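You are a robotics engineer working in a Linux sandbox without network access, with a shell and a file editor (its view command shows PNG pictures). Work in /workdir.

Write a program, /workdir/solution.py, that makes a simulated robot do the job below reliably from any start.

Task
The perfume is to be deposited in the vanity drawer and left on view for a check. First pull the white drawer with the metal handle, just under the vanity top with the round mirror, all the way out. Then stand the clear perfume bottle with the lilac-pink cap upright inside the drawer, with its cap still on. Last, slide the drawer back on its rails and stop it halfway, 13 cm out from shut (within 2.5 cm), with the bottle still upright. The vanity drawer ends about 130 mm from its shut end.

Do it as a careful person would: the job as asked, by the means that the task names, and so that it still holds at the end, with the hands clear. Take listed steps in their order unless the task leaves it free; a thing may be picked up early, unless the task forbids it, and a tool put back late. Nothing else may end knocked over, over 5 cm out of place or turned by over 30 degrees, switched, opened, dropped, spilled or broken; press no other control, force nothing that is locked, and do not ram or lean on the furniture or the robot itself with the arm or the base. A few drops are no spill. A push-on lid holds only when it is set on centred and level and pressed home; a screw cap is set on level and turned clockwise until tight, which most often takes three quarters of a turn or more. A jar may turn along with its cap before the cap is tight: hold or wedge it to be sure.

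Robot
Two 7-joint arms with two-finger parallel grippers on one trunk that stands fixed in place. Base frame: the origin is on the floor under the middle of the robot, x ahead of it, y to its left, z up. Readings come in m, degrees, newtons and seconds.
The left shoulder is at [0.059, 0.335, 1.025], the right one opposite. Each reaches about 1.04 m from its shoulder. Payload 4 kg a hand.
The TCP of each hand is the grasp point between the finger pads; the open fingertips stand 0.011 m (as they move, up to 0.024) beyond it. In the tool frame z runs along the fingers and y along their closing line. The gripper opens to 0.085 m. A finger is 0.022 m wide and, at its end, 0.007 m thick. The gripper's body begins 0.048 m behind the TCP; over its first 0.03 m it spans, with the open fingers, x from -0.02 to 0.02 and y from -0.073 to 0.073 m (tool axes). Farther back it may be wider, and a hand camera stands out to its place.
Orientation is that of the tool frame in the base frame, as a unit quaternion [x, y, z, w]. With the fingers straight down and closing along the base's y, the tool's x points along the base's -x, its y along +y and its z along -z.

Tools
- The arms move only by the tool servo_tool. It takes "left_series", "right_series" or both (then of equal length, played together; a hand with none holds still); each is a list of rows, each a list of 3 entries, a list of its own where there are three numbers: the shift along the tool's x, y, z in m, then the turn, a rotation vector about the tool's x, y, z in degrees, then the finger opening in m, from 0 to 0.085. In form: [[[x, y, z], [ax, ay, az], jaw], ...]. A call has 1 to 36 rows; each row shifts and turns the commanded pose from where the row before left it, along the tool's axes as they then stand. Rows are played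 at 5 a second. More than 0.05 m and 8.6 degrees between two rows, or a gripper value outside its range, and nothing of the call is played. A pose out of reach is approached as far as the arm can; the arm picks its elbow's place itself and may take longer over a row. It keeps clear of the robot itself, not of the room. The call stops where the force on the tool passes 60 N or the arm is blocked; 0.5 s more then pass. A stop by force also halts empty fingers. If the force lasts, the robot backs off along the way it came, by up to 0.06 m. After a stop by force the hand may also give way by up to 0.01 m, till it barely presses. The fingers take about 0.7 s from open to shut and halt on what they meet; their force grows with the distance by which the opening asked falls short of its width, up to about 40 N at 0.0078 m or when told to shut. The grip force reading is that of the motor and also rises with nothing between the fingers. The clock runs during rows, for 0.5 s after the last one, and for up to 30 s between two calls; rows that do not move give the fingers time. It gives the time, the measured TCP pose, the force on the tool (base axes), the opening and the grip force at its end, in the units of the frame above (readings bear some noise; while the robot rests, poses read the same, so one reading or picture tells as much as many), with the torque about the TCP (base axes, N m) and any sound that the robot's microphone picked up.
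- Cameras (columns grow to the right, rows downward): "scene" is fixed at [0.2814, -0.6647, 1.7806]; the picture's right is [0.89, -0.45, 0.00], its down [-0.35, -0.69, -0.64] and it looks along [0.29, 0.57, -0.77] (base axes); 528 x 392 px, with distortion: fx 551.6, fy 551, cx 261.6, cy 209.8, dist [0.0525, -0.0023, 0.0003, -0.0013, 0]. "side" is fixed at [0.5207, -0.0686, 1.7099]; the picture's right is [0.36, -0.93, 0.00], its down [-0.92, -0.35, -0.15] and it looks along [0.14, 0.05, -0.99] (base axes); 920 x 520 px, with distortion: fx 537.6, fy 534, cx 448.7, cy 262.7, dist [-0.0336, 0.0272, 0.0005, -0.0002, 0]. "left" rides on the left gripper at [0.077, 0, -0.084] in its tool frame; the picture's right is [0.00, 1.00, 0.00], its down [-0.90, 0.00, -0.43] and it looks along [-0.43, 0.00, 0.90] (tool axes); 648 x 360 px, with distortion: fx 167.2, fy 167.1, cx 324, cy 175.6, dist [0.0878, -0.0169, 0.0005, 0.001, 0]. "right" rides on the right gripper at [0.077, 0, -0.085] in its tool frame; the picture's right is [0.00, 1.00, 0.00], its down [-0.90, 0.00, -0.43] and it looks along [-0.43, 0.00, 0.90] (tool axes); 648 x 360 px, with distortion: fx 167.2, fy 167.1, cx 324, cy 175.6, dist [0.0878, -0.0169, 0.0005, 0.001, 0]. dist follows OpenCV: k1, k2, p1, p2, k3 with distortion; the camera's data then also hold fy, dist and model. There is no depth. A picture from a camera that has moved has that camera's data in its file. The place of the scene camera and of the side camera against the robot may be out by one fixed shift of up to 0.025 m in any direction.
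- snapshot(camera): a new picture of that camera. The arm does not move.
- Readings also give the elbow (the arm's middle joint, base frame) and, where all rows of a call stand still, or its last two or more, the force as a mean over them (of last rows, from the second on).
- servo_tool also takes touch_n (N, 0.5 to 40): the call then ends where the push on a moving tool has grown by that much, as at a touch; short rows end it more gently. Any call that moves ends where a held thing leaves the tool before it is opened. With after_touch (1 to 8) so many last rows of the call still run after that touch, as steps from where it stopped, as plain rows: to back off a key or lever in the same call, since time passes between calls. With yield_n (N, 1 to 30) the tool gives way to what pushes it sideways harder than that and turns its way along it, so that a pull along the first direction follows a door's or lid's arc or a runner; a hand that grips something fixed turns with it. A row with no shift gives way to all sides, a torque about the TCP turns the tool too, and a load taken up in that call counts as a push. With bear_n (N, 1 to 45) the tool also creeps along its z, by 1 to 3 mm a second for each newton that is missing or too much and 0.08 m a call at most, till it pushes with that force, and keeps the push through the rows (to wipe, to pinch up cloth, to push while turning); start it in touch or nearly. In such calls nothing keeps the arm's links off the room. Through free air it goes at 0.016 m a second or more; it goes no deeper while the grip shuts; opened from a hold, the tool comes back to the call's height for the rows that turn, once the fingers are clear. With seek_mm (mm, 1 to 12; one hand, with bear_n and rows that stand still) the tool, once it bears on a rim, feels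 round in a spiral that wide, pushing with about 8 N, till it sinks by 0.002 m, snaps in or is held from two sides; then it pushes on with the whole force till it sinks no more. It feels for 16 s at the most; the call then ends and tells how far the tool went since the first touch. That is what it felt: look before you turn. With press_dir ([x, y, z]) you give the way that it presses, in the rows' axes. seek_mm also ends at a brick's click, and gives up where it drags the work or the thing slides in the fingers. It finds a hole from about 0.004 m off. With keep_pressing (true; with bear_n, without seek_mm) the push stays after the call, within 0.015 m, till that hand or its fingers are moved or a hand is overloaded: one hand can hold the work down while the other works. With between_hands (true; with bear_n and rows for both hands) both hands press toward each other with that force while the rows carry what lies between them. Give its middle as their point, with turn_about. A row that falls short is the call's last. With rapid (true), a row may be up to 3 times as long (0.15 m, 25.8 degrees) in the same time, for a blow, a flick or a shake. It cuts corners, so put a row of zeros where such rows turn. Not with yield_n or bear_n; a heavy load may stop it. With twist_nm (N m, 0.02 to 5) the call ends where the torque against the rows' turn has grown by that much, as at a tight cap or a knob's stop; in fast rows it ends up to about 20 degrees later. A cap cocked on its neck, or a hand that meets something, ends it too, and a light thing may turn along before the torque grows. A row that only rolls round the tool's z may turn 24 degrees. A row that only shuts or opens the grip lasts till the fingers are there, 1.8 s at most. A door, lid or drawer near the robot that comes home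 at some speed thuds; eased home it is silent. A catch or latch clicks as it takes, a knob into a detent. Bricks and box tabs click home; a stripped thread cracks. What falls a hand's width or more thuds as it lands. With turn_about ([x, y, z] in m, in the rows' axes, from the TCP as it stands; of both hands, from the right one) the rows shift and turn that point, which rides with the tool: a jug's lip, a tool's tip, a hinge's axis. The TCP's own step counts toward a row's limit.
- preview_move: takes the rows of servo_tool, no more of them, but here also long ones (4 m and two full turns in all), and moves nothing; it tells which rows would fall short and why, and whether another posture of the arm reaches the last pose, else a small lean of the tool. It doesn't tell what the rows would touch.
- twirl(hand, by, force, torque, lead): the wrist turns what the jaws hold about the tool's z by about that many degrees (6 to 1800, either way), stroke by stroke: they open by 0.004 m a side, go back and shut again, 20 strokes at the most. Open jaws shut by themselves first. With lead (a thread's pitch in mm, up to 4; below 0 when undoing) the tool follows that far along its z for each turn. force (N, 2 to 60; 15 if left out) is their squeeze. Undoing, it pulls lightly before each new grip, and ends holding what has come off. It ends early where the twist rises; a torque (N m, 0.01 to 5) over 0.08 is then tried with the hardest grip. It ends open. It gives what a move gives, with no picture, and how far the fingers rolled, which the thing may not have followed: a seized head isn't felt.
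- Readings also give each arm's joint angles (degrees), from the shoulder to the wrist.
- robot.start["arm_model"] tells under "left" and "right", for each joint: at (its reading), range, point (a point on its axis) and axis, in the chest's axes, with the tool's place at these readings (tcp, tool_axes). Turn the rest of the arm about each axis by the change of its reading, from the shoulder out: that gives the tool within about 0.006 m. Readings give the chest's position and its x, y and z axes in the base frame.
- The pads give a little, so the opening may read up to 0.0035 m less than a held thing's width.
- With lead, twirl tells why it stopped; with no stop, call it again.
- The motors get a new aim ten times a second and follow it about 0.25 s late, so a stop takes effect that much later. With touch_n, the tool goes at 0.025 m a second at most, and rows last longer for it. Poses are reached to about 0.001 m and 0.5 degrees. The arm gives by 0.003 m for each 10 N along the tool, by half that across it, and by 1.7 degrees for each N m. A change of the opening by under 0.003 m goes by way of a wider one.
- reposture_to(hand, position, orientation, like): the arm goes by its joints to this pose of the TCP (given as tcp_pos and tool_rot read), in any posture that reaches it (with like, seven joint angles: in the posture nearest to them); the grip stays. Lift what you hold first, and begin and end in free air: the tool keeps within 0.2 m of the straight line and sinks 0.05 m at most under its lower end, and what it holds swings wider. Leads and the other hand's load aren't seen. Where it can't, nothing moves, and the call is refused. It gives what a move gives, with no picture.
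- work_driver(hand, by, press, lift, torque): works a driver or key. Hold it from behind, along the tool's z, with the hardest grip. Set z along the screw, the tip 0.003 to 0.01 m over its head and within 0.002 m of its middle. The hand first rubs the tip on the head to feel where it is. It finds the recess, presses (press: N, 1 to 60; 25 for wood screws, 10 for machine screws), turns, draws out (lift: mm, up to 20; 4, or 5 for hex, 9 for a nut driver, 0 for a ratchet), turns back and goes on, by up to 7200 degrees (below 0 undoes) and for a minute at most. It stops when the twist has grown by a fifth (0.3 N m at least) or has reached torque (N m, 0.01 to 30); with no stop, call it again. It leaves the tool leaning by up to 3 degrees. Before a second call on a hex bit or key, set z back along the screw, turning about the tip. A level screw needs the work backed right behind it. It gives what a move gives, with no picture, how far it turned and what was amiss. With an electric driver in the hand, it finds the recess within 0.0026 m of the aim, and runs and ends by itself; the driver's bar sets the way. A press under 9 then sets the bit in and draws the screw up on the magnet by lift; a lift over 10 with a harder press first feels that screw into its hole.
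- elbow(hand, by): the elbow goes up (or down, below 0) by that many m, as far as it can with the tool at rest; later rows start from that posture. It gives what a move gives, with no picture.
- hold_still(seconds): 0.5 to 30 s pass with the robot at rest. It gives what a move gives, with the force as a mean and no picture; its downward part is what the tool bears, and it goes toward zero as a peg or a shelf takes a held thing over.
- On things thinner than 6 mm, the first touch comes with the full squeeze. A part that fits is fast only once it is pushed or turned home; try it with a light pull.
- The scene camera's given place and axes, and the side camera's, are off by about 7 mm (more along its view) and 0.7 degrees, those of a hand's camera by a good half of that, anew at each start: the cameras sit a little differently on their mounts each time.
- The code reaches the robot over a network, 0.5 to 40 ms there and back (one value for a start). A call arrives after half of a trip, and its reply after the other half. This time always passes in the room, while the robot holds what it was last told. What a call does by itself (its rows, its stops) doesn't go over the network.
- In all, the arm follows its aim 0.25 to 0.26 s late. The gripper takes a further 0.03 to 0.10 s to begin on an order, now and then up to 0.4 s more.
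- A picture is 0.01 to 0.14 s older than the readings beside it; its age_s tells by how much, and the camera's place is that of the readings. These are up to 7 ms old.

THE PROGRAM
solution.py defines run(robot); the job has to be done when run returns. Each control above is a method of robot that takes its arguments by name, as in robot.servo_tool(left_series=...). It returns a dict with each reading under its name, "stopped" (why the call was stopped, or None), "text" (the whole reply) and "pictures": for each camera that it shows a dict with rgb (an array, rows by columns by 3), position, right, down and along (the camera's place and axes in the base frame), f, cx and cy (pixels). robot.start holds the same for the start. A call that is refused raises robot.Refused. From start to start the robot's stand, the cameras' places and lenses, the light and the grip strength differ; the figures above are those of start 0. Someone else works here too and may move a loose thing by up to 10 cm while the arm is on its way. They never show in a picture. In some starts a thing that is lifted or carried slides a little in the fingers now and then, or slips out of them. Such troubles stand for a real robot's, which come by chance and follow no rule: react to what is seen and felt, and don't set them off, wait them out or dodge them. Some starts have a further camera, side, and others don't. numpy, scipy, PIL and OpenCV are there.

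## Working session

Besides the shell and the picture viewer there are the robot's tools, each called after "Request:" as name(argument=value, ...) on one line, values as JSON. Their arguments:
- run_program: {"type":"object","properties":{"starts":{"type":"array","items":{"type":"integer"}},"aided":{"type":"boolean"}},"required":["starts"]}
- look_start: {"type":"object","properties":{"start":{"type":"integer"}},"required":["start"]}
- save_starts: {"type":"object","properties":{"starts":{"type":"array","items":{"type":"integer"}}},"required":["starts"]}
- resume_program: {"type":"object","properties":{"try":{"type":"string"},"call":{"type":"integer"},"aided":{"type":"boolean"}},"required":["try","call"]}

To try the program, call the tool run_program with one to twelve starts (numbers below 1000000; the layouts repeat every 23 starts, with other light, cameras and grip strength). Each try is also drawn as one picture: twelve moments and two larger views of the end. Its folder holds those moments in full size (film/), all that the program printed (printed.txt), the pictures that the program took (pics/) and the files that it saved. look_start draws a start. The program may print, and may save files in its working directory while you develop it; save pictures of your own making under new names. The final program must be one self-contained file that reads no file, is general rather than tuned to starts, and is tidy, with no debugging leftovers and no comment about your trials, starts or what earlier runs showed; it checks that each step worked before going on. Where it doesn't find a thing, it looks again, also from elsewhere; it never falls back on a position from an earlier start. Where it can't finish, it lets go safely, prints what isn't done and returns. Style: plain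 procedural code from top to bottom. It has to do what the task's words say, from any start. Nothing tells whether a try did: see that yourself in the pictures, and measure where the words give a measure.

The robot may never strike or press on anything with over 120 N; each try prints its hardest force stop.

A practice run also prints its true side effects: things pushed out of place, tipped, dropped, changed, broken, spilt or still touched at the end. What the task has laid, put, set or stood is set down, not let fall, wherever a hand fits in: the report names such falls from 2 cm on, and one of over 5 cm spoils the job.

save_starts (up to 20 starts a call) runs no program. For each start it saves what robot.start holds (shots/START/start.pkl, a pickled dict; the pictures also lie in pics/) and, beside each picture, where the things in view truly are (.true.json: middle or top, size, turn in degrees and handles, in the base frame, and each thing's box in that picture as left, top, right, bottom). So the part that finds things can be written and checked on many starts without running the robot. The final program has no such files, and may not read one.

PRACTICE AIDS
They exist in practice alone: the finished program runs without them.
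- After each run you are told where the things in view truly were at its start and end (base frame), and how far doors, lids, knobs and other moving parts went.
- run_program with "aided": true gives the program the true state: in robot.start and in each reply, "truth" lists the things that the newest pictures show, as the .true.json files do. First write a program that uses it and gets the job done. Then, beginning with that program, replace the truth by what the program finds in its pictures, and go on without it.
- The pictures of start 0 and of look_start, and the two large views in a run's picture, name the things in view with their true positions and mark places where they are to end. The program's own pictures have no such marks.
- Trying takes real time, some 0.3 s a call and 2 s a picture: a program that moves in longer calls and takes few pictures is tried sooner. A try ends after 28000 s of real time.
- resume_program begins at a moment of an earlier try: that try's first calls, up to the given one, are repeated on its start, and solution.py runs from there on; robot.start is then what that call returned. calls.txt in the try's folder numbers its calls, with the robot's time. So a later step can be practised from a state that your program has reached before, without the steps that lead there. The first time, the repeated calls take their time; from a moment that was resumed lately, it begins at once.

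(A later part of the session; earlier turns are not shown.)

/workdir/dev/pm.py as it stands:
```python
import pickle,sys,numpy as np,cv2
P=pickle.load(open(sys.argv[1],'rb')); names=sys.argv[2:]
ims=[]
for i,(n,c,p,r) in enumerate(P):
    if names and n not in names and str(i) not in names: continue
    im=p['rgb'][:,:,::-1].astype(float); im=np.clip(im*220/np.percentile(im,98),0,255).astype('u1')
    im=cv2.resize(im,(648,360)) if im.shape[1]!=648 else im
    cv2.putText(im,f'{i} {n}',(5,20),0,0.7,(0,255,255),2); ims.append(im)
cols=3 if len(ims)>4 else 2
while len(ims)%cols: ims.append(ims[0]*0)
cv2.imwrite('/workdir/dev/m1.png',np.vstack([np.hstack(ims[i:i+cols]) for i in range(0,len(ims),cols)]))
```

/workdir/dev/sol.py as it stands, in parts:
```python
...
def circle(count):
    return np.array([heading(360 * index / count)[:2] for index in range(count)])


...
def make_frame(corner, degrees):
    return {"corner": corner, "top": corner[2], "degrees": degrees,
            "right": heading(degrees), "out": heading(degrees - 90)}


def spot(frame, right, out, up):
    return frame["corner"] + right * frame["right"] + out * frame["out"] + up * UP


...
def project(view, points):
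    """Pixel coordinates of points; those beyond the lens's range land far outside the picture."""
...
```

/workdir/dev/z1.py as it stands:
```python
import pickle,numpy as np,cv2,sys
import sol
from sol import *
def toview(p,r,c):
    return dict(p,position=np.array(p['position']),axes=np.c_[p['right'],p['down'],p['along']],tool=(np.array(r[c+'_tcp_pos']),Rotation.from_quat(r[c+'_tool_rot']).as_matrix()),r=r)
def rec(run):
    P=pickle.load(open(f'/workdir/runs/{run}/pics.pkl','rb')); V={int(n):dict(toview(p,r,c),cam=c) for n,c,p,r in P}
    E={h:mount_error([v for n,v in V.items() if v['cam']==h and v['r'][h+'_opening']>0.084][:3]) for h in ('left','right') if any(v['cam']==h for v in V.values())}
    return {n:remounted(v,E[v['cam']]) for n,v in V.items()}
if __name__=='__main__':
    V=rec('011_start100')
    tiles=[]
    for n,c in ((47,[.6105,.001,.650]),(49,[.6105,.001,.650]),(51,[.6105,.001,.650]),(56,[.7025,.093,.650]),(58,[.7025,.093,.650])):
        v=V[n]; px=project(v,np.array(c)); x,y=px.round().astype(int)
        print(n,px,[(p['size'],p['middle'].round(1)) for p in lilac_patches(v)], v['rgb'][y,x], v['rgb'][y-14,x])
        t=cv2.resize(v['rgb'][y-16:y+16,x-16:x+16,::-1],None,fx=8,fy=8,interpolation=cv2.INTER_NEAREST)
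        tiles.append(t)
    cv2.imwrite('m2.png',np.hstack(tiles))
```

Request:
run_program(starts=[120,121,122,123,124,125,126,127,128,129])

```text
start 120: the program crashed; ended at 48 s after 28 calls; force stops 0; side effects: perfume/cap is still touched; picture: runs/012_start120/film.png
truly, at the start (base frame, m): vanity drawer middle [0.86, 0.232, 0.626], slid to 0.0 (shut 0.0, open 0.26); perfume bottle middle [0.824, 0.202, 0.788], turned -45.0 degrees; dropper teat middle [0.529, 0.365, 0.77], slid to -0.0 (shut 0.0, open 0.002); dropper teat middle [0.526, 0.368, 0.77], slid to -0.0 (shut 0.0, open 0.002); dropper teat middle [0.583, 0.338, 0.766], slid to -0.0 (shut 0.0, open 0.002); dropper teat middle [0.58, 0.34, 0.765], slid to -0.0 (shut 0.0, open 0.002); begun small amber bottle middle [0.598, 0.395, 0.784], turned -45.0 degrees; long dropper middle [0.572, 0.416, 0.763], turned -42.0 degrees; large amber bottle middle [0.547, 0.455, 0.811], turned -45.0 degrees; short dropper middle [0.607, 0.368, 0.765], turned -42.0 degrees; unused small amber bottle middle [0.655, 0.342, 0.784], turned 5.0 degrees; dropper teat middle [0.629, 0.292, 0.765], slid to -0.0 (shut 0.0, open 0.002); dropper teat middle [0.632, 0.29, 0.766], slid to -0.0 (shut 0.0, open 0.002); short dropper middle [0.656, 0.32, 0.765], turned -41.0 degrees; unused small amber bottle middle [0.706, 0.289, 0.784], turned 55.0 degrees; dropper teat middle [0.691, 0.245, 0.765], slid to -0.0 (shut 0.0, open 0.002)
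truly, at the end (base frame, m): vanity drawer middle [0.86, 0.232, 0.626], slid to 0.0 (shut 0.0, open 0.26); perfume bottle middle [0.916, 0.208, 0.788], turned -45.0 degrees; perfume cap middle [0.916, 0.208, 0.825], turned -45.0 degrees; hoop earring middle [0.985, 0.272, 0.757], turned 155.0 degrees; pen cap middle [1.021, 0.228, 0.925], turned -41.0 degrees; ballpoint pen middle [1.054, 0.265, 0.923], turned -41.0 degrees; lotion tube cap middle [1.018, 0.327, 0.927], turned -72.0 degrees; short dropper middle [0.72, 0.271, 0.765], turned -46.0 degrees; unused small amber bottle middle [0.706, 0.289, 0.784], turned 55.0 degrees; labelled stock bottle's dropper middle [0.903, -0.033, 0.818], turned -50.0 degrees; dropper teat middle [0.693, 0.243, 0.766], slid to -0.0 (shut 0.0, open 0.002); dropper teat middle [0.902, -0.032, 0.885], slid to -0.0 (shut 0.0, open 0.002); lotion tube middle [1.018, 0.327, 1.028], turned -72.0 degrees; large labelled serum bottle middle [0.903, -0.033, 0.811], turned -50.0 degrees; dropper teat middle [0.691, 0.245, 0.765], slid to -0.0 (shut 0.0, open 0.002); toner dropper middle [0.99, -0.042, 0.818], turned -53.0 degrees
truly, parts that move: vanity drawer slides from 0 (shut) to 260 (open) mm: 0 at the start, 0 to 0 on the way, 0 at the end; dropper teat slides from 0 (shut) to 2 (open) mm: -0 at the start, -0 to -0 on the way, -0 at the end
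Traceback (most recent call last):
  File "solution.py", line 766, in run
    try: _run(Rec(robot))
         ~~~~^^^^^^^^^^^^
  File "solution.py", line 721, in run
    release_bottle(bot, frame)
    ~~~~~~~~~~~~~~^^^^^^^^^^^^
  File "solution.py", line 592, in release_bottle
    travel(bot, "left", np.r_[place[:2], frame["top"] + 0.14])
    ~~~~~~^^^^^^^^^^^^^^^^^^^^^^^^^^^^^^^^^^^^^^^^^^^^^^^^^^^^
  File "solution.py", line 364, in travel
    raise NotDone(f"the {hand} arm was stopped on its way ({bot['reading']['stopped']})")
<run_path>.NotDone: the left arm was stopped on its way (stopped in row 2 (left hand): the arm was blocked (hand on something outside); the commanded pose is now the measured one)

start 121: the program ran to its end; ended at 132 s after 85 calls; force stops 0; side effects: none; picture: runs/012_start121/film.png
truly, at the start (base frame, m): vanity drawer middle [0.896, 0.126, 0.626], slid to 0.0 (shut 0.0, open 0.26); perfume bottle middle [0.859, 0.095, 0.788], turned -45.0 degrees; dropper teat middle [0.565, 0.259, 0.77], slid to -0.0 (shut 0.0, open 0.002); dropper teat middle [0.562, 0.262, 0.77], slid to -0.0 (shut 0.0, open 0.002); dropper teat middle [0.618, 0.232, 0.766], slid to -0.0 (shut 0.0, open 0.002); dropper teat middle [0.615, 0.234, 0.765], slid to -0.0 (shut 0.0, open 0.002); long dropper middle [0.607, 0.31, 0.763], turned -42.0 degrees; short dropper middle [0.643, 0.262, 0.765], turned -42.0 degrees; dropper teat middle [0.667, 0.184, 0.766], slid to -0.0 (shut 0.0, open 0.002); dropper teat middle [0.665, 0.186, 0.765], slid to -0.0 (shut 0.0, open 0.002); begun small amber bottle middle [0.633, 0.289, 0.784], turned -45.0 degrees; large amber bottle middle [0.583, 0.349, 0.811], turned -45.0 degrees; short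 dropper middle [0.692, 0.214, 0.765], turned -41.0 degrees; unused small amber bottle middle [0.69, 0.236, 0.784], turned 5.0 degrees; dropper teat middle [0.726, 0.139, 0.765], slid to -0.0 (shut 0.0, open 0.002); dropper teat middle [0.729, 0.137, 0.766], slid to -0.0 (shut 0.0, open 0.002)
truly, at the end (base frame, m): vanity drawer middle [0.804, 0.034, 0.626], slid to 0.1301 (shut 0.0, open 0.26); perfume bottle middle [0.737, -0.011, 0.614], turned -90.0 degrees; dropper teat middle [0.729, 0.137, 0.766], slid to -0.0 (shut 0.0, open 0.002); dropper teat middle [0.726, 0.139, 0.765], slid to -0.0 (shut 0.0, open 0.002); short dropper middle [0.755, 0.165, 0.765], turned -46.0 degrees; unused small amber bottle middle [0.741, 0.183, 0.784], turned 55.0 degrees; perfume cap middle [0.737, -0.011, 0.651], turned -90.0 degrees; dropper teat middle [0.667, 0.184, 0.766], slid to -0.0 (shut 0.0, open 0.002); short dropper middle [0.692, 0.214, 0.765], turned -41.0 degrees; unused small amber bottle middle [0.69, 0.236, 0.784], turned 5.0 degrees; dropper teat middle [0.618, 0.232, 0.766], slid to -0.0 (shut 0.0, open 0.002); short dropper middle [0.643, 0.262, 0.765], turned -42.0 degrees; begun small amber bottle middle [0.633, 0.289, 0.784], turned -45.0 degrees; dropper teat middle [0.565, 0.259, 0.77], slid to -0.0 (shut 0.0, open 0.002); dropper teat middle [0.562, 0.262, 0.77], slid to -0.0 (shut 0.0, open 0.002); long dropper middle [0.607, 0.31, 0.763], turned -42.0 degrees
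truly, parts that move: vanity drawer slides from 0 (shut) to 260 (open) mm: 0 at the start, 0 to 260 on the way, 130.1 at the end; dropper teat slides from 0 (shut) to 2 (open) mm: -0 at the start, -0 to -0 on the way, -0 at the end
prelude (-0.07, 0.07, 0) (np.float64(-44.62372223861341), 30) [0.761 0.095 0.825]
Done: the perfume stands in the drawer, which is 130 mm out.

start 122: the program ran to its end; ended at 169 s after 112 calls; force stops 0; side effects: none; picture: runs/012_start122/film.png
truly, at the start (base frame, m): vanity drawer middle [0.895, 0.197, 0.626], slid to 0.0 (shut 0.0, open 0.26); perfume bottle middle [0.859, 0.167, 0.788], turned -45.0 degrees; dropper teat middle [0.618, 0.303, 0.766], slid to -0.0 (shut 0.0, open 0.002); dropper teat middle [0.564, 0.33, 0.77], slid to -0.0 (shut 0.0, open 0.002); dropper teat middle [0.615, 0.305, 0.765], slid to -0.0 (shut 0.0, open 0.002); dropper teat middle [0.561, 0.333, 0.77], slid to -0.0 (shut 0.0, open 0.002); short dropper middle [0.642, 0.333, 0.765], turned -42.0 degrees; dropper teat middle [0.667, 0.255, 0.766], slid to -0.0 (shut 0.0, open 0.002); dropper teat middle [0.665, 0.257, 0.765], slid to -0.0 (shut 0.0, open 0.002); begun small amber bottle middle [0.633, 0.36, 0.784], turned -45.0 degrees; unused small amber bottle middle [0.69, 0.307, 0.784], turned 5.0 degrees; long dropper middle [0.607, 0.381, 0.763], turned -42.0 degrees; short dropper middle [0.692, 0.285, 0.765], turned -41.0 degrees; large amber bottle middle [0.583, 0.42, 0.811], turned -45.0 degrees; unused small amber bottle middle [0.741, 0.254, 0.784], turned 55.0 degrees; dropper teat middle [0.726, 0.21, 0.765], slid to -0.0 (shut 0.0, open 0.002)
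truly, at the end (base frame, m): vanity drawer middle [0.802, 0.104, 0.626], slid to 0.1316 (shut 0.0, open 0.26); perfume bottle middle [0.737, 0.058, 0.614], turned -76.0 degrees; vanity drawer top [0.816, 0.12, 0.581], turned -45.0 degrees; dropper teat middle [0.728, 0.208, 0.766], slid to -0.0 (shut 0.0, open 0.002); short dropper middle [0.755, 0.236, 0.765], turned -46.0 degrees; unused small amber bottle middle [0.741, 0.254, 0.784], turned 55.0 degrees; dropper teat middle [0.667, 0.255, 0.766], slid to -0.0 (shut 0.0, open 0.002); perfume cap middle [0.737, 0.058, 0.651], turned -76.0 degrees; short dropper middle [0.692, 0.285, 0.765], turned -41.0 degrees; unused small amber bottle middle [0.69, 0.307, 0.784], turned 5.0 degrees; dropper teat middle [0.618, 0.303, 0.766], slid to -0.0 (shut 0.0, open 0.002); dropper teat middle [0.615, 0.305, 0.765], slid to -0.0 (shut 0.0, open 0.002); short dropper middle [0.642, 0.333, 0.765], turned -42.0 degrees; begun small amber bottle middle [0.633, 0.36, 0.784], turned -45.0 degrees; dropper teat middle [0.564, 0.33, 0.77], slid to -0.0 (shut 0.0, open 0.002); dropper teat middle [0.561, 0.333, 0.77], slid to -0.0 (shut 0.0, open 0.002)
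truly, parts that move: vanity drawer slides from 0 (shut) to 260 (open) mm: 0 at the start, 0 to 259.8 on the way, 131.6 at the end; dropper teat slides from 0 (shut) to 2 (open) mm: -0 at the start, -0 to -0 on the way, -0 at the end
prelude (0.07, -0.07, 0) (np.float64(-29.53235190571094), 45) [0.959 0.168 0.824]
Done: the perfume stands in the drawer, which is 131 mm out.

start 123: the program crashed; ended at 42 s after 28 calls; force stops 0; side effects: none; picture: runs/012_start123/film.png
truly, at the start (base frame, m): vanity drawer middle [0.86, 0.232, 0.626], slid to 0.0 (shut 0.0, open 0.26); perfume bottle middle [0.824, 0.202, 0.788], turned -45.0 degrees; dropper teat middle [0.583, 0.338, 0.766], slid to -0.0 (shut 0.0, open 0.002); dropper teat middle [0.58, 0.34, 0.765], slid to -0.0 (shut 0.0, open 0.002); dropper teat middle [0.529, 0.365, 0.77], slid to -0.0 (shut 0.0, open 0.002); dropper teat middle [0.526, 0.368, 0.77], slid to -0.0 (shut 0.0, open 0.002); short dropper middle [0.607, 0.368, 0.765], turned -42.0 degrees; begun small amber bottle middle [0.598, 0.395, 0.784], turned -45.0 degrees; dropper teat middle [0.632, 0.29, 0.766], slid to -0.0 (shut 0.0, open 0.002); dropper teat middle [0.629, 0.292, 0.765], slid to -0.0 (shut 0.0, open 0.002); unused small amber bottle middle [0.655, 0.342, 0.784], turned 5.0 degrees; long dropper middle [0.572, 0.417, 0.763], turned -42.0 degrees; short dropper middle [0.656, 0.32, 0.765], turned -41.0 degrees; large amber bottle middle [0.547, 0.455, 0.811], turned -45.0 degrees; unused small amber bottle middle [0.706, 0.29, 0.784], turned 55.0 degrees; dropper teat middle [0.691, 0.246, 0.765], slid to -0.0 (shut 0.0, open 0.002)
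truly, at the end (base frame, m): vanity drawer middle [0.86, 0.232, 0.626], slid to 0.0 (shut 0.0, open 0.26); perfume bottle middle [0.918, 0.211, 0.788], turned -45.0 degrees; perfume cap middle [0.918, 0.211, 0.826], turned -45.0 degrees; hoop earring middle [0.985, 0.273, 0.757], turned 155.0 degrees; pen cap middle [1.021, 0.229, 0.925], turned -41.0 degrees; ballpoint pen middle [1.054, 0.266, 0.923], turned -41.0 degrees; lotion tube cap middle [1.018, 0.327, 0.927], turned -72.0 degrees; short dropper middle [0.72, 0.271, 0.765], turned -46.0 degrees; unused small amber bottle middle [0.706, 0.29, 0.784], turned 55.0 degrees; dropper teat middle [0.693, 0.243, 0.766], slid to -0.0 (shut 0.0, open 0.002); lotion tube middle [1.018, 0.327, 1.028], turned -72.0 degrees; labelled stock bottle's dropper middle [0.903, -0.033, 0.818], turned -50.0 degrees; dropper teat middle [0.902, -0.031, 0.885], slid to -0.0 (shut 0.0, open 0.002); large labelled serum bottle middle [0.903, -0.033, 0.811], turned -50.0 degrees; dropper teat middle [0.904, -0.034, 0.885], slid to -0.0 (shut 0.0, open 0.002); toner dropper middle [0.99, -0.042, 0.818], turned -53.0 degrees
truly, parts that move: vanity drawer slides from 0 (shut) to 260 (open) mm: 0 at the start, 0 to 0 on the way, 0 at the end; dropper teat slides from 0 (shut) to 2 (open) mm: -0 at the start, -0 to -0 on the way, -0 at the end
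Traceback (most recent call last):
  File "solution.py", line 766, in run
    try: _run(Rec(robot))
         ~~~~^^^^^^^^^^^^
  File "solution.py", line 721, in run
    release_bottle(bot, frame)
    ~~~~~~~~~~~~~~^^^^^^^^^^^^
  File "solution.py", line 592, in release_bottle
    travel(bot, "left", np.r_[place[:2], frame["top"] + 0.14])
    ~~~~~~^^^^^^^^^^^^^^^^^^^^^^^^^^^^^^^^^^^^^^^^^^^^^^^^^^^^
  File "solution.py", line 364, in travel
    raise NotDone(f"the {hand} arm was stopped on its way ({bot['reading']['stopped']})")
<run_path>.NotDone: the left arm was stopped on its way (stopped in row 2 (left hand): the arm was blocked (hand on something outside); the commanded pose is now the measured one)

start 124: the program crashed; ended at 38 s after 31 calls; force stops 0; side effects: perfume is still touched; picture: runs/012_start124/film.png
truly, at the start (base frame, m): vanity drawer middle [0.896, 0.126, 0.626], slid to 0.0 (shut 0.0, open 0.26); perfume bottle middle [0.859, 0.096, 0.788], turned -45.0 degrees; dropper teat middle [0.564, 0.259, 0.77], slid to -0.0 (shut 0.0, open 0.002); dropper teat middle [0.561, 0.262, 0.77], slid to -0.0 (shut 0.0, open 0.002); dropper teat middle [0.618, 0.232, 0.766], slid to -0.0 (shut 0.0, open 0.002); dropper teat middle [0.615, 0.234, 0.765], slid to -0.0 (shut 0.0, open 0.002); dropper teat middle [0.667, 0.184, 0.766], slid to -0.0 (shut 0.0, open 0.002); dropper teat middle [0.665, 0.186, 0.765], slid to -0.0 (shut 0.0, open 0.002); short dropper middle [0.643, 0.262, 0.765], turned -42.0 degrees; long dropper middle [0.607, 0.311, 0.763], turned -42.0 degrees; begun small amber bottle middle [0.633, 0.289, 0.784], turned -45.0 degrees; short dropper middle [0.692, 0.214, 0.765], turned -41.0 degrees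; unused small amber bottle middle [0.69, 0.236, 0.784], turned 5.0 degrees; large amber bottle middle [0.583, 0.349, 0.811], turned -45.0 degrees; dropper teat middle [0.726, 0.14, 0.765], slid to -0.0 (shut 0.0, open 0.002); dropper teat middle [0.729, 0.137, 0.766], slid to -0.0 (shut 0.0, open 0.002)
truly, at the end (base frame, m): vanity drawer middle [0.896, 0.126, 0.626], slid to 0.0 (shut 0.0, open 0.26); perfume bottle middle [0.935, 0.159, 0.817], turned -44.0 degrees; perfume cap middle [0.929, 0.163, 0.854], turned -44.0 degrees; hoop earring middle [1.02, 0.167, 0.757], turned 155.0 degrees; pen cap middle [1.056, 0.123, 0.925], turned -41.0 degrees; lotion tube cap middle [1.053, 0.221, 0.927], turned -72.0 degrees; ballpoint pen middle [1.089, 0.16, 0.923], turned -41.0 degrees; short dropper middle [0.755, 0.165, 0.765], turned -46.0 degrees; unused small amber bottle middle [0.741, 0.184, 0.784], turned 55.0 degrees; dropper teat middle [0.729, 0.137, 0.766], slid to -0.0 (shut 0.0, open 0.002); lotion tube middle [1.053, 0.221, 1.028], turned -72.0 degrees; unused small amber bottle middle [0.69, 0.236, 0.784], turned 5.0 degrees; short dropper middle [0.692, 0.214, 0.765], turned -41.0 degrees; dropper teat middle [0.667, 0.184, 0.766], slid to -0.0 (shut 0.0, open 0.002); large labelled serum bottle middle [0.938, -0.139, 0.811], turned -50.0 degrees; labelled stock bottle's dropper middle [0.938, -0.139, 0.818], turned -50.0 degrees
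truly, parts that move: vanity drawer slides from 0 (shut) to 260 (open) mm: 0 at the start, 0 to 0 on the way, 0 at the end; dropper teat slides from 0 (shut) to 2 (open) mm: -0 at the start, -0 to -0 on the way, -0 at the end; hair clip's sprung leg turns from 0 (shut) to 14 (open) degrees: -0 at the start, -0 to -0 on the way, -0 at the end
Traceback (most recent call last):
  File "solution.py", line 766, in run
    try: _run(Rec(robot))
         ~~~~^^^^^^^^^^^^
  File "solution.py", line 720, in run
    stand_on_vanity(bot, frame, np.r_[target[:2], frame['top'] + 0.03], Rotation.from_rotvec(UP * yaw, degrees=True).as_matrix() @ axes)
    ~~~~~~~~~~~~~~~^^^^^^^^^^^^^^^^^^^^^^^^^^^^^^^^^^^^^^^^^^^^^^^^^^^^^^^^^^^^^^^^^^^^^^^^^^^^^^^^^^^^^^^^^^^^^^^^^^^^^^^^^^^^^^^^^^^^^
  File "solution.py", line 598, in stand_on_vanity
    set_down(bot, frame["top"])
    ~~~~~~~~^^^^^^^^^^^^^^^^^^^
  File "solution.py", line 584, in set_down
    raise NotDone("the perfume could not be brought to rest")
<run_path>.NotDone: the perfume could not be brought to rest

start 125: the program ran to its end; ended at 132 s after 85 calls; force stops 0; side effects: none; picture: runs/012_start125/film.png
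truly, at the start (base frame, m): vanity drawer middle [0.896, 0.197, 0.626], slid to 0.0 (shut 0.0, open 0.26); perfume bottle middle [0.859, 0.166, 0.788], turned -45.0 degrees; dropper teat middle [0.562, 0.333, 0.77], slid to -0.0 (shut 0.0, open 0.002); dropper teat middle [0.565, 0.33, 0.77], slid to -0.0 (shut 0.0, open 0.002); large amber bottle middle [0.583, 0.42, 0.811], turned -45.0 degrees; long dropper middle [0.607, 0.381, 0.763], turned -42.0 degrees; begun small amber bottle middle [0.633, 0.359, 0.784], turned -45.0 degrees; dropper teat middle [0.618, 0.303, 0.766], slid to -0.0 (shut 0.0, open 0.002); dropper teat middle [0.615, 0.305, 0.765], slid to -0.0 (shut 0.0, open 0.002); short dropper middle [0.643, 0.332, 0.765], turned -42.0 degrees; unused small amber bottle middle [0.69, 0.307, 0.784], turned 5.0 degrees; dropper teat middle [0.665, 0.257, 0.765], slid to -0.0 (shut 0.0, open 0.002); dropper teat middle [0.667, 0.254, 0.766], slid to -0.0 (shut 0.0, open 0.002); short dropper middle [0.692, 0.285, 0.765], turned -41.0 degrees; unused small amber bottle middle [0.741, 0.254, 0.784], turned 55.0 degrees; dropper teat middle [0.726, 0.21, 0.765], slid to -0.0 (shut 0.0, open 0.002)
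truly, at the end (base frame, m): vanity drawer middle [0.803, 0.104, 0.626], slid to 0.1314 (shut 0.0, open 0.26); perfume bottle middle [0.737, 0.058, 0.614], turned -90.0 degrees; vanity drawer top [0.816, 0.12, 0.581], turned -45.0 degrees; dropper teat middle [0.729, 0.208, 0.766], slid to -0.0 (shut 0.0, open 0.002); dropper teat middle [0.726, 0.21, 0.765], slid to -0.0 (shut 0.0, open 0.002); short dropper middle [0.755, 0.236, 0.765], turned -46.0 degrees; unused small amber bottle middle [0.741, 0.254, 0.784], turned 55.0 degrees; dropper teat middle [0.667, 0.254, 0.766], slid to -0.0 (shut 0.0, open 0.002); perfume cap middle [0.737, 0.058, 0.651], turned -90.0 degrees; short dropper middle [0.692, 0.285, 0.765], turned -41.0 degrees; unused small amber bottle middle [0.69, 0.307, 0.784], turned 5.0 degrees; dropper teat middle [0.618, 0.303, 0.766], slid to -0.0 (shut 0.0, open 0.002); short dropper middle [0.643, 0.332, 0.765], turned -42.0 degrees; begun small amber bottle middle [0.633, 0.359, 0.784], turned -45.0 degrees; dropper teat middle [0.565, 0.33, 0.77], slid to -0.0 (shut 0.0, open 0.002); long dropper middle [0.607, 0.381, 0.763], turned -42.0 degrees
truly, parts that move: vanity drawer slides from 0 (shut) to 260 (open) mm: 0 at the start, 0 to 260 on the way, 131.4 at the end; dropper teat slides from 0 (shut) to 2 (open) mm: -0 at the start, -0 to -0 on the way, -0 at the end
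prelude (0, 0.095, 0) (np.float64(-44.840474793413385), 30) [0.793 0.098 0.824]
Done: the perfume stands in the drawer, which is 130 mm out.

start 126: the program ran to its end; ended at 136 s after 85 calls; force stops 0; side effects: none; picture: runs/012_start126/film.png
truly, at the start (base frame, m): vanity drawer middle [0.86, 0.232, 0.626], slid to 0.0 (shut 0.0, open 0.26); perfume bottle middle [0.824, 0.202, 0.788], turned -45.0 degrees; dropper teat middle [0.529, 0.365, 0.77], slid to -0.0 (shut 0.0, open 0.002); dropper teat middle [0.526, 0.368, 0.77], slid to -0.0 (shut 0.0, open 0.002); dropper teat middle [0.583, 0.338, 0.766], slid to -0.0 (shut 0.0, open 0.002); dropper teat middle [0.58, 0.34, 0.765], slid to -0.0 (shut 0.0, open 0.002); large amber bottle middle [0.547, 0.455, 0.811], turned -45.0 degrees; begun small amber bottle middle [0.598, 0.395, 0.784], turned -45.0 degrees; long dropper middle [0.572, 0.417, 0.763], turned -42.0 degrees; short dropper middle [0.607, 0.368, 0.765], turned -42.0 degrees; unused small amber bottle middle [0.655, 0.342, 0.784], turned 5.0 degrees; dropper teat middle [0.632, 0.29, 0.766], slid to -0.0 (shut 0.0, open 0.002); dropper teat middle [0.629, 0.292, 0.765], slid to -0.0 (shut 0.0, open 0.002); short dropper middle [0.656, 0.32, 0.765], turned -41.0 degrees; unused small amber bottle middle [0.706, 0.29, 0.784], turned 55.0 degrees; dropper teat middle [0.691, 0.246, 0.765], slid to -0.0 (shut 0.0, open 0.002)
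truly, at the end (base frame, m): vanity drawer middle [0.767, 0.139, 0.626], slid to 0.1321 (shut 0.0, open 0.26); perfume bottle middle [0.702, 0.092, 0.614], turned -90.0 degrees; dropper teat middle [0.693, 0.243, 0.766], slid to -0.0 (shut 0.0, open 0.002); dropper teat middle [0.691, 0.246, 0.765], slid to -0.0 (shut 0.0, open 0.002); short dropper middle [0.72, 0.271, 0.765], turned -46.0 degrees; unused small amber bottle middle [0.706, 0.29, 0.784], turned 55.0 degrees; perfume cap middle [0.702, 0.092, 0.651], turned -90.0 degrees; dropper teat middle [0.632, 0.29, 0.766], slid to -0.0 (shut 0.0, open 0.002); short dropper middle [0.656, 0.32, 0.765], turned -41.0 degrees; unused small amber bottle middle [0.655, 0.342, 0.784], turned 5.0 degrees; dropper teat middle [0.583, 0.338, 0.766], slid to -0.0 (shut 0.0, open 0.002); short dropper middle [0.607, 0.368, 0.765], turned -42.0 degrees; begun small amber bottle middle [0.598, 0.395, 0.784], turned -45.0 degrees; dropper teat middle [0.529, 0.365, 0.77], slid to -0.0 (shut 0.0, open 0.002); dropper teat middle [0.526, 0.368, 0.77], slid to -0.0 (shut 0.0, open 0.002); long dropper middle [0.572, 0.417, 0.763], turned -42.0 degrees
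truly, parts that move: vanity drawer slides from 0 (shut) to 260 (open) mm: 0 at the start, 0 to 259.9 on the way, 132.1 at the end; dropper teat slides from 0 (shut) to 2 (open) mm: -0 at the start, -0 to -0 on the way, -0 at the end
prelude (-0.07, 0.07, 0) (np.float64(-44.81147908513327), 30) [0.725 0.201 0.824]
Done: the perfume stands in the drawer, which is 131 mm out.

start 127: the program ran to its end; ended at 86 s after 54 calls; force stops 0; side effects: none; picture: runs/012_start127/film.png
truly, at the start (base frame, m): vanity drawer middle [0.896, 0.126, 0.626], slid to 0.0 (shut 0.0, open 0.26); perfume bottle middle [0.859, 0.096, 0.788], turned -45.0 degrees; dropper teat middle [0.564, 0.259, 0.77], slid to -0.0 (shut 0.0, open 0.002); dropper teat middle [0.561, 0.262, 0.77], slid to -0.0 (shut 0.0, open 0.002); dropper teat middle [0.618, 0.232, 0.766], slid to -0.0 (shut 0.0, open 0.002); dropper teat middle [0.615, 0.234, 0.765], slid to -0.0 (shut 0.0, open 0.002); long dropper middle [0.607, 0.311, 0.763], turned -42.0 degrees; short dropper middle [0.643, 0.262, 0.765], turned -42.0 degrees; dropper teat middle [0.665, 0.186, 0.765], slid to -0.0 (shut 0.0, open 0.002); dropper teat middle [0.667, 0.184, 0.766], slid to -0.0 (shut 0.0, open 0.002); begun small amber bottle middle [0.633, 0.289, 0.784], turned -45.0 degrees; short dropper middle [0.692, 0.214, 0.765], turned -41.0 degrees; large amber bottle middle [0.583, 0.349, 0.811], turned -45.0 degrees; unused small amber bottle middle [0.69, 0.236, 0.784], turned 5.0 degrees; dropper teat middle [0.726, 0.14, 0.765], slid to -0.0 (shut 0.0, open 0.002); dropper teat middle [0.729, 0.137, 0.766], slid to -0.0 (shut 0.0, open 0.002)
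truly, at the end (base frame, m): vanity drawer middle [0.896, 0.126, 0.626], slid to 0.0 (shut 0.0, open 0.26); perfume bottle middle [0.787, 0.168, 0.788], turned -45.0 degrees; dropper teat middle [0.564, 0.259, 0.77], slid to -0.0 (shut 0.0, open 0.002); dropper teat middle [0.618, 0.232, 0.766], slid to -0.0 (shut 0.0, open 0.002); long dropper middle [0.607, 0.311, 0.763], turned -42.0 degrees; dropper teat middle [0.667, 0.184, 0.766], slid to -0.0 (shut 0.0, open 0.002); dropper teat middle [0.665, 0.186, 0.765], slid to -0.0 (shut 0.0, open 0.002); short dropper middle [0.643, 0.262, 0.765], turned -42.0 degrees; large amber bottle middle [0.583, 0.349, 0.811], turned -45.0 degrees; begun small amber bottle middle [0.633, 0.289, 0.784], turned -45.0 degrees; short dropper middle [0.692, 0.214, 0.765], turned -41.0 degrees; unused small amber bottle middle [0.69, 0.236, 0.784], turned 5.0 degrees; dropper teat middle [0.726, 0.139, 0.765], slid to -0.0 (shut 0.0, open 0.002); dropper teat middle [0.729, 0.137, 0.766], slid to -0.0 (shut 0.0, open 0.002); unused small amber bottle middle [0.741, 0.184, 0.784], turned 55.0 degrees; perfume cap middle [0.787, 0.168, 0.825], turned -45.0 degrees
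truly, parts that move: vanity drawer slides from 0 (shut) to 260 (open) mm: 0 at the start, 0 to 0 on the way, 0 at the end; dropper teat slides from 0 (shut) to 2 (open) mm: -0 at the start, -0 to -0 on the way, -0 at the end; tonic spray button slides from 0 (shut) to 4 (open) mm: -0 at the start, -0 to -0 on the way, -0 at the end
prelude (-0.1, 0, 0) (np.float64(-44.357256660111496), 30) [0.788 0.166 0.824]
Stopped because the vanity and the perfume on it were not found. Not done: pulling the drawer out; standing the perfume in it; leaving it halfway out.

start 128: the program ran to its end; ended at 136 s after 85 calls; force stops 0; side effects: none; picture: runs/012_start128/film.png
truly, at the start (base frame, m): vanity drawer middle [0.895, 0.197, 0.626], slid to 0.0 (shut 0.0, open 0.26); perfume bottle middle [0.859, 0.167, 0.788], turned -45.0 degrees; dropper teat middle [0.564, 0.33, 0.77], slid to -0.0 (shut 0.0, open 0.002); dropper teat middle [0.561, 0.333, 0.77], slid to -0.0 (shut 0.0, open 0.002); dropper teat middle [0.618, 0.303, 0.766], slid to -0.0 (shut 0.0, open 0.002); dropper teat middle [0.615, 0.305, 0.765], slid to -0.0 (shut 0.0, open 0.002); long dropper middle [0.607, 0.381, 0.763], turned -42.0 degrees; short dropper middle [0.642, 0.333, 0.765], turned -42.0 degrees; dropper teat middle [0.665, 0.257, 0.765], slid to -0.0 (shut 0.0, open 0.002); dropper teat middle [0.667, 0.255, 0.766], slid to -0.0 (shut 0.0, open 0.002); begun small amber bottle middle [0.633, 0.36, 0.784], turned -45.0 degrees; large amber bottle middle [0.583, 0.42, 0.811], turned -45.0 degrees; short dropper middle [0.692, 0.285, 0.765], turned -41.0 degrees; unused small amber bottle middle [0.69, 0.307, 0.784], turned 5.0 degrees; dropper teat middle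 [0.726, 0.21, 0.765], slid to -0.0 (shut 0.0, open 0.002); dropper teat middle [0.728, 0.208, 0.766], slid to -0.0 (shut 0.0, open 0.002)
truly, at the end (base frame, m): vanity drawer middle [0.802, 0.103, 0.626], slid to 0.132 (shut 0.0, open 0.26); perfume bottle middle [0.737, 0.058, 0.614], turned -90.0 degrees; vanity drawer top [0.815, 0.12, 0.581], turned -45.0 degrees; dropper teat middle [0.728, 0.208, 0.766], slid to -0.0 (shut 0.0, open 0.002); dropper teat middle [0.726, 0.21, 0.765], slid to -0.0 (shut 0.0, open 0.002); short dropper middle [0.755, 0.236, 0.765], turned -46.0 degrees; unused small amber bottle middle [0.741, 0.254, 0.784], turned 55.0 degrees; perfume cap middle [0.737, 0.058, 0.651], turned -90.0 degrees; dropper teat middle [0.667, 0.255, 0.766], slid to -0.0 (shut 0.0, open 0.002); dropper teat middle [0.665, 0.257, 0.765], slid to -0.0 (shut 0.0, open 0.002); short dropper middle [0.692, 0.285, 0.765], turned -41.0 degrees; unused small amber bottle middle [0.69, 0.307, 0.784], turned 5.0 degrees; dropper teat middle [0.618, 0.303, 0.766], slid to -0.0 (shut 0.0, open 0.002); dropper teat middle [0.615, 0.305, 0.765], slid to -0.0 (shut 0.0, open 0.002); short dropper middle [0.642, 0.333, 0.765], turned -42.0 degrees; begun small amber bottle middle [0.633, 0.36, 0.784], turned -45.0 degrees
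truly, parts that move: vanity drawer slides from 0 (shut) to 260 (open) mm: 0 at the start, 0 to 259.9 on the way, 132 at the end; dropper teat slides from 0 (shut) to 2 (open) mm: -0 at the start, -0 to -0 on the way, -0 at the end
prelude (0, 0.095, 0) (np.float64(-44.91968831055435), 30) [0.792 0.099 0.825]
Done: the perfume stands in the drawer, which is 131 mm out.

start 129: the program ran to its end; ended at 129 s after 85 calls; force stops 0; side effects: none; picture: runs/012_start129/film.png
truly, at the start (base frame, m): vanity drawer middle [0.86, 0.232, 0.626], slid to 0.0 (shut 0.0, open 0.26); perfume bottle middle [0.824, 0.202, 0.788], turned -45.0 degrees; dropper teat middle [0.529, 0.365, 0.77], slid to -0.0 (shut 0.0, open 0.002); dropper teat middle [0.526, 0.368, 0.77], slid to -0.0 (shut 0.0, open 0.002); dropper teat middle [0.583, 0.338, 0.766], slid to -0.0 (shut 0.0, open 0.002); long dropper middle [0.572, 0.417, 0.763], turned -42.0 degrees; short dropper middle [0.607, 0.368, 0.765], turned -42.0 degrees; dropper teat middle [0.632, 0.29, 0.766], slid to -0.0 (shut 0.0, open 0.002); begun small amber bottle middle [0.598, 0.395, 0.784], turned -45.0 degrees; large amber bottle middle [0.547, 0.455, 0.811], turned -45.0 degrees; short dropper middle [0.656, 0.32, 0.765], turned -41.0 degrees; unused small amber bottle middle [0.655, 0.342, 0.784], turned 5.0 degrees; dropper teat middle [0.693, 0.243, 0.766], slid to -0.0 (shut 0.0, open 0.002); unused small amber bottle middle [0.706, 0.29, 0.784], turned 55.0 degrees; short dropper middle [0.72, 0.271, 0.765], turned -46.0 degrees; hair clip's sprung leg middle [0.611, 0.614, 1.083], turned to -0.0 degrees (shut 0.0, open 14.0)
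truly, at the end (base frame, m): vanity drawer middle [0.768, 0.14, 0.626], slid to 0.1301 (shut 0.0, open 0.26); perfume bottle middle [0.701, 0.095, 0.614], turned -91.0 degrees; vanity drawer top [0.781, 0.157, 0.581], turned -45.0 degrees; dropper teat middle [0.693, 0.243, 0.766], slid to -0.0 (shut 0.0, open 0.002); dropper teat middle [0.691, 0.246, 0.765], slid to -0.0 (shut 0.0, open 0.002); short dropper middle [0.72, 0.271, 0.765], turned -46.0 degrees; unused small amber bottle middle [0.706, 0.29, 0.784], turned 55.0 degrees; perfume cap middle [0.701, 0.095, 0.651], turned -91.0 degrees; dropper teat middle [0.632, 0.29, 0.766], slid to -0.0 (shut 0.0, open 0.002); short dropper middle [0.656, 0.32, 0.765], turned -41.0 degrees; unused small amber bottle middle [0.655, 0.342, 0.784], turned 5.0 degrees; dropper teat middle [0.583, 0.338, 0.766], slid to -0.0 (shut 0.0, open 0.002); short dropper middle [0.607, 0.368, 0.765], turned -42.0 degrees; begun small amber bottle middle [0.598, 0.395, 0.784], turned -45.0 degrees; dropper teat middle [0.529, 0.365, 0.77], slid to -0.0 (shut 0.0, open 0.002); long dropper middle [0.572, 0.417, 0.763], turned -42.0 degrees
truly, parts that move: vanity drawer slides from 0 (shut) to 260 (open) mm: 0 at the start, 0 to 260 on the way, 130.1 at the end; dropper teat slides from 0 (shut) to 2 (open) mm: -0 at the start, -0 to -0 on the way, -0 at the end; hair clip's sprung leg turns from 0 (shut) to 14 (open) degrees: -0 at the start, -0 to -0 on the way, -0 at the end
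prelude (0, 0.095, 0) (np.float64(-44.580022043022424), 30) [0.758 0.134 0.824]
Done: the perfume stands in the drawer, which is 130 mm out.
```

```bash
cd /workdir && for s in 120 124; do echo == $s; tail -22 runs/012_start$s/log.txt | cut -c1-210; done; echo == 127; sed -n '/=== main/,$p' runs/012_start127/log.txt | grep '^>' | cut -c1-150; python dev/pm.py runs/012_start120/pics.pkl 9 11 13 15 17 21 23 25
```

```text
== 120
15 snap left grip_bottle []
> standing_cap {'centre': [0.8239, 0.2005, 0.8231], 'axis': [-0.0, -0.0, 1.0], 'misfit': 0.2559}
16 t31.2 l grip_bottle p[0.8236, 0.1995, 0.7926] F[0.9, 0.3, 0.5] T[-0.02, -0.05, 0.0] o0.0854 g0.0 
17 snap left grip_bottle []
> standing_cap {'centre': [0.8238, 0.2009, 0.8229], 'axis': [-0.0, 0.0, 1.0], 'misfit': 0.2315}
18 t32.0 l grip_bottle p[0.8247, 0.2006, 0.7921] F[0.0, -0.7, 0.4] T[-0.04, -0.03, 0.0] o0.0854 g0.1 
19 t34.0 l set_jaw/grip_bottle p[0.8249, 0.201, 0.7925] F[0.3, -0.2, -0.2] T[0.02, -0.02, 0.01] o0.0263 g30.6 
> grip_bottle 40
> held_foot [0.8249, 0.2008, 0.7545]
20 t34.9 l carry/<module> p[0.8247, 0.2004, 0.8217] F[-0.7, -0.4, -1.2] T[0.06, -0.03, 0.0] o0.0263 g30.7 
21 snap left check_hold/carry []
> held_foot [0.8302, 0.1956, 0.7854]
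> well_held True
22 t37.3 l carry/stand_on_vanity p[0.9166, 0.2083, 0.8202] F[-0.4, 0.8, -0.6] T[-0.03, -0.02, 0.0] o0.0263 g30.9 
23 snap left check_hold/carry/stand_on_vanity []
> held_foot [0.9206, 0.2021, 0.7837]
24 t39.9 l set_down/stand_on_vanity p[0.9176, 0.2074, 0.7926] F[0.1, -0.1, 0.1] T[0.04, 0.0, 0.02] o0.0263 g31.0 stopped in row 10 (left hand): the force on the tool changed by as much as was asked; the command
25 snap left check_hold/set_down/stand_on_vanity []
> held_foot [0.9227, 0.2023, 0.756]
26 t42.3 l set_jaw/release_bottle/<module> p[0.9172, 0.2062, 0.7913] F[-0.3, 0.6, -0.9] T[0.01, 0.0, 0.02] o0.0424 g0.1 
27 t46.6 l release_bottle/<module> p[0.9115, 0.2034, 0.8411] F[-2.9, -1.2, -4.2] T[-0.3, -0.09, 0.13] o0.0418 g0.1 stopped in row 8 (left hand): the arm was blocked (hand on something outside); the commanded po
28 t48.0 l release_bottle p[0.9107, 0.2005, 0.8448] F[-3.0, -1.7, -4.5] T[-0.24, -0.14, 0.22] o0.0418 g0.0 stopped in row 2 (left hand): the arm was blocked (hand on something outside); the commanded pose is no
== 124
20 t33.2 l carry/<module> p[0.8596, 0.0966, 0.8213] F[-0.4, -0.8, -0.7] T[0.0, 0.03, -0.02] o0.0264 g34.1 
21 snap left check_hold/carry []
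> held_foot [0.8502, 0.1052, 0.7854]
> well_held True
22 t34.9 l carry/stand_on_vanity p[0.9337, 0.1584, 0.8216] F[-5.5, -2.7, 2.1] T[0.57, -0.41, 0.83] o0.0264 g33.9 
23 snap left check_hold/carry/stand_on_vanity []
> held_foot [0.9324, 0.1674, 0.7844]
24 t35.7 l set_down/stand_on_vanity p[0.9344, 0.1591, 0.8213] F[-2.8, -1.8, 0.0] T[0.26, -0.2, 0.41] o0.0264 g34.3 stopped in row 1 (left hand): the force on the tool changed by as much as was asked; the comman
25 snap left check_hold/set_down/stand_on_vanity []
> held_foot [0.9319, 0.1666, 0.784]
> held_foot [0.9319, 0.1666, 0.784]
26 t36.5 l set_down/stand_on_vanity p[0.9345, 0.1591, 0.8212] F[-1.2, -2.2, 0.2] T[0.29, -0.11, 0.33] o0.0264 g33.5 stopped in row 1 (left hand): the force on the tool changed by as much as was asked; the comma
27 snap left check_hold/set_down/stand_on_vanity []
> held_foot [0.9309, 0.1658, 0.7838]
> held_foot [0.9309, 0.1658, 0.7838]
28 t37.5 l set_down/stand_on_vanity p[0.9345, 0.159, 0.8214] F[-3.0, -0.7, -0.4] T[0.28, -0.24, 0.41] o0.0264 g33.9 stopped in row 1 (left hand): the force on the tool changed by as much as was asked; the comma
29 snap left check_hold/set_down/stand_on_vanity []
> held_foot [0.9308, 0.1649, 0.7842]
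> held_foot [0.9308, 0.1649, 0.7842]
30 t38.2 l set_down/stand_on_vanity p[0.9345, 0.1598, 0.8208] F[-3.1, -2.5, -0.3] T[0.22, -0.21, 0.37] o0.0264 g33.9 stopped in row 1 (left hand): the force on the tool changed by as much as was asked; the comm
31 snap left check_hold/set_down/stand_on_vanity []
> held_foot [0.9328, 0.1675, 0.784]
== 127
> mount_error [0.0014, 0.0006, -0.0009, -0.0084, -0.0075, 0.0036]
> match_cap {'centre': [0.7868, 0.1688, 0.8232], 'axis': [-0.0, -0.0, 1.0], 'misfit': 0.241}
> find_corner {'corner': [0.7944, -0.022, 0.7537], 'degrees': -44}
> mount_error [0.0015, 0.0007, -0.0008, -0.0077, -0.0079, 0.0042]
> match_cap None
> mount_error [0.0014, 0.0007, -0.0009, -0.0064, -0.0072, 0.003]
> match_cap {'centre': [0.7882, 0.1695, 0.8214], 'axis': [-0.0, -0.0, 1.0], 'misfit': 0.2172}
> find_corner {'corner': [0.7979, -0.0234, 0.7519], 'degrees': -44}
> mount_error [0.0014, 0.0007, -0.0009, -0.0066, -0.0072, 0.0033]
> match_cap None
> mount_error [0.0014, 0.0008, -0.0008, -0.0065, -0.0074, 0.0039]
> match_cap {'centre': [0.787, 0.1687, 0.8229], 'axis': [-0.0, -0.0, 1.0], 'misfit': 0.2949}
> find_corner {'corner': [0.7984, -0.0246, 0.7534], 'degrees': -46}
> mount_error [0.0014, 0.0007, -0.0008, -0.0069, -0.0073, 0.0039]
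> match_cap None
> mount_error [0.0015, 0.0009, -0.0008, -0.0061, -0.0077, 0.0045]
> match_cap None
```

View /workdir/runs/012_start120/film.png

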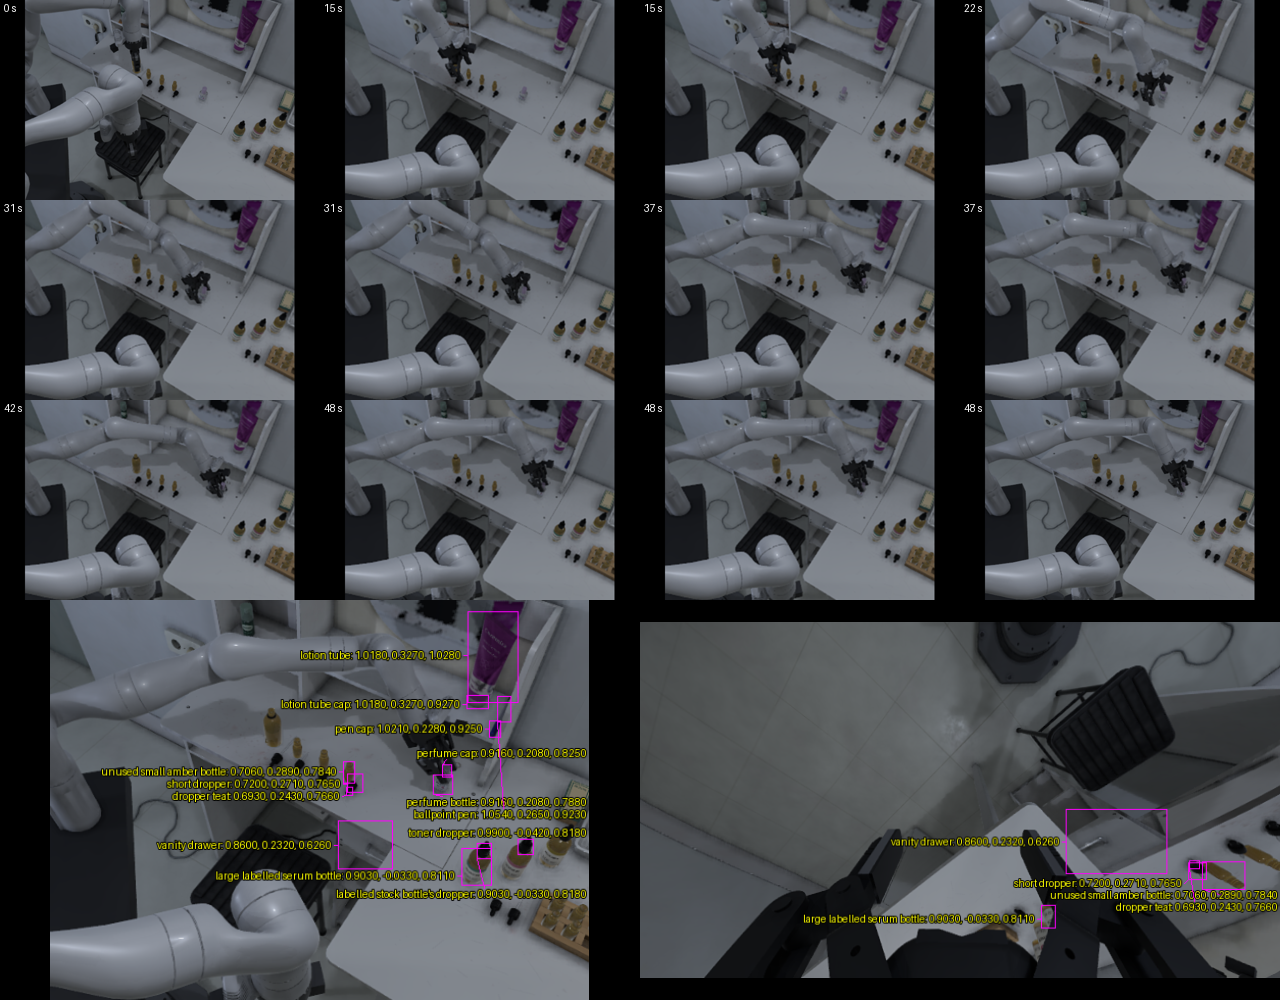

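```bash
cd /workdir/dev && cat > z4.py <<'E'
from z1 import *
V=rec('012_start122')
fr=make_frame(np.array([0.7975,0.047,0.755]),-45)
ims=[]
L=[l.split() for l in open('/workdir/runs/012_start122/log.txt') if 'snap left' in l]
print([(l[0],l[3][:14]) for l in L][:12])
for n in (7,13,15,23):
    v=V[n]; im=v['rgb'][:,:,::-1].astype(float); im=np.clip(im*220/np.percentile(im,98),0,255).astype('u1').copy()
    def line(a,b,c):
        P=project(v,np.linspace(spot(fr,*a),spot(fr,*b),40)); P=P[P[:,0]>-900]
        for p in P: cv2.circle(im,tuple(p.round().astype(int)),1,c,-1)
    line((-.4,-.26,.162),(.13,-.26,.162),(0,255,0)); line((.13,-.26,0),(.13,-.26,.4),(0,0,255)); line((.13,-.26,0),(.13,-.4,0),(0,0,255))
    ims.append(im)
cv2.imwrite('m2.png',np.vstack([np.hstack(ims[:2]),np.hstack(ims[2:])]))
E
python z4.py; grep -E "set_jaw/grip|grip_bottle [0-9]" ../runs/012_start122/log.txt | cut -c1-150
```

```text
[('5', 'look_from/surv'), ('7', 'look_from/surv'), ('9', 'look_from/surv'), ('11', 'find_bottle'), ('13', 'find_bottle'), ('15', 'grip_bottle'), ('17', 'grip_bottle'), ('21', 'check_hold/car'), ('23', 'check_hold/car'), ('25', 'check_hold/set'), ('34', 'look_from/surv'), ('36', 'look_from/surv')]
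19 t29.9 l set_jaw/grip_bottle p[0.8592, 0.1677, 0.7922] F[-0.4, -1.0, -0.3] T[0.03, 0.02, -0.01] o0.029 g25.7 
> grip_bottle 45
69 t107.9 l set_jaw/grip_bottle/stand_bottle_in_draw p[0.9715, 0.1609, 0.7927] F[-0.3, -0.6, -0.2] T[0.01, 0.01, -0.02] o0.0283 g25.7 
> grip_bottle 50
88 t132.5 l set_jaw/grip_bottle/stand_bottle_in_draw p[0.8532, 0.0989, 0.7927] F[-0.7, 0.1, 0.5] T[0.0, -0.01, 0.01] o0.0304 g25.8 
> grip_bottle 30
```

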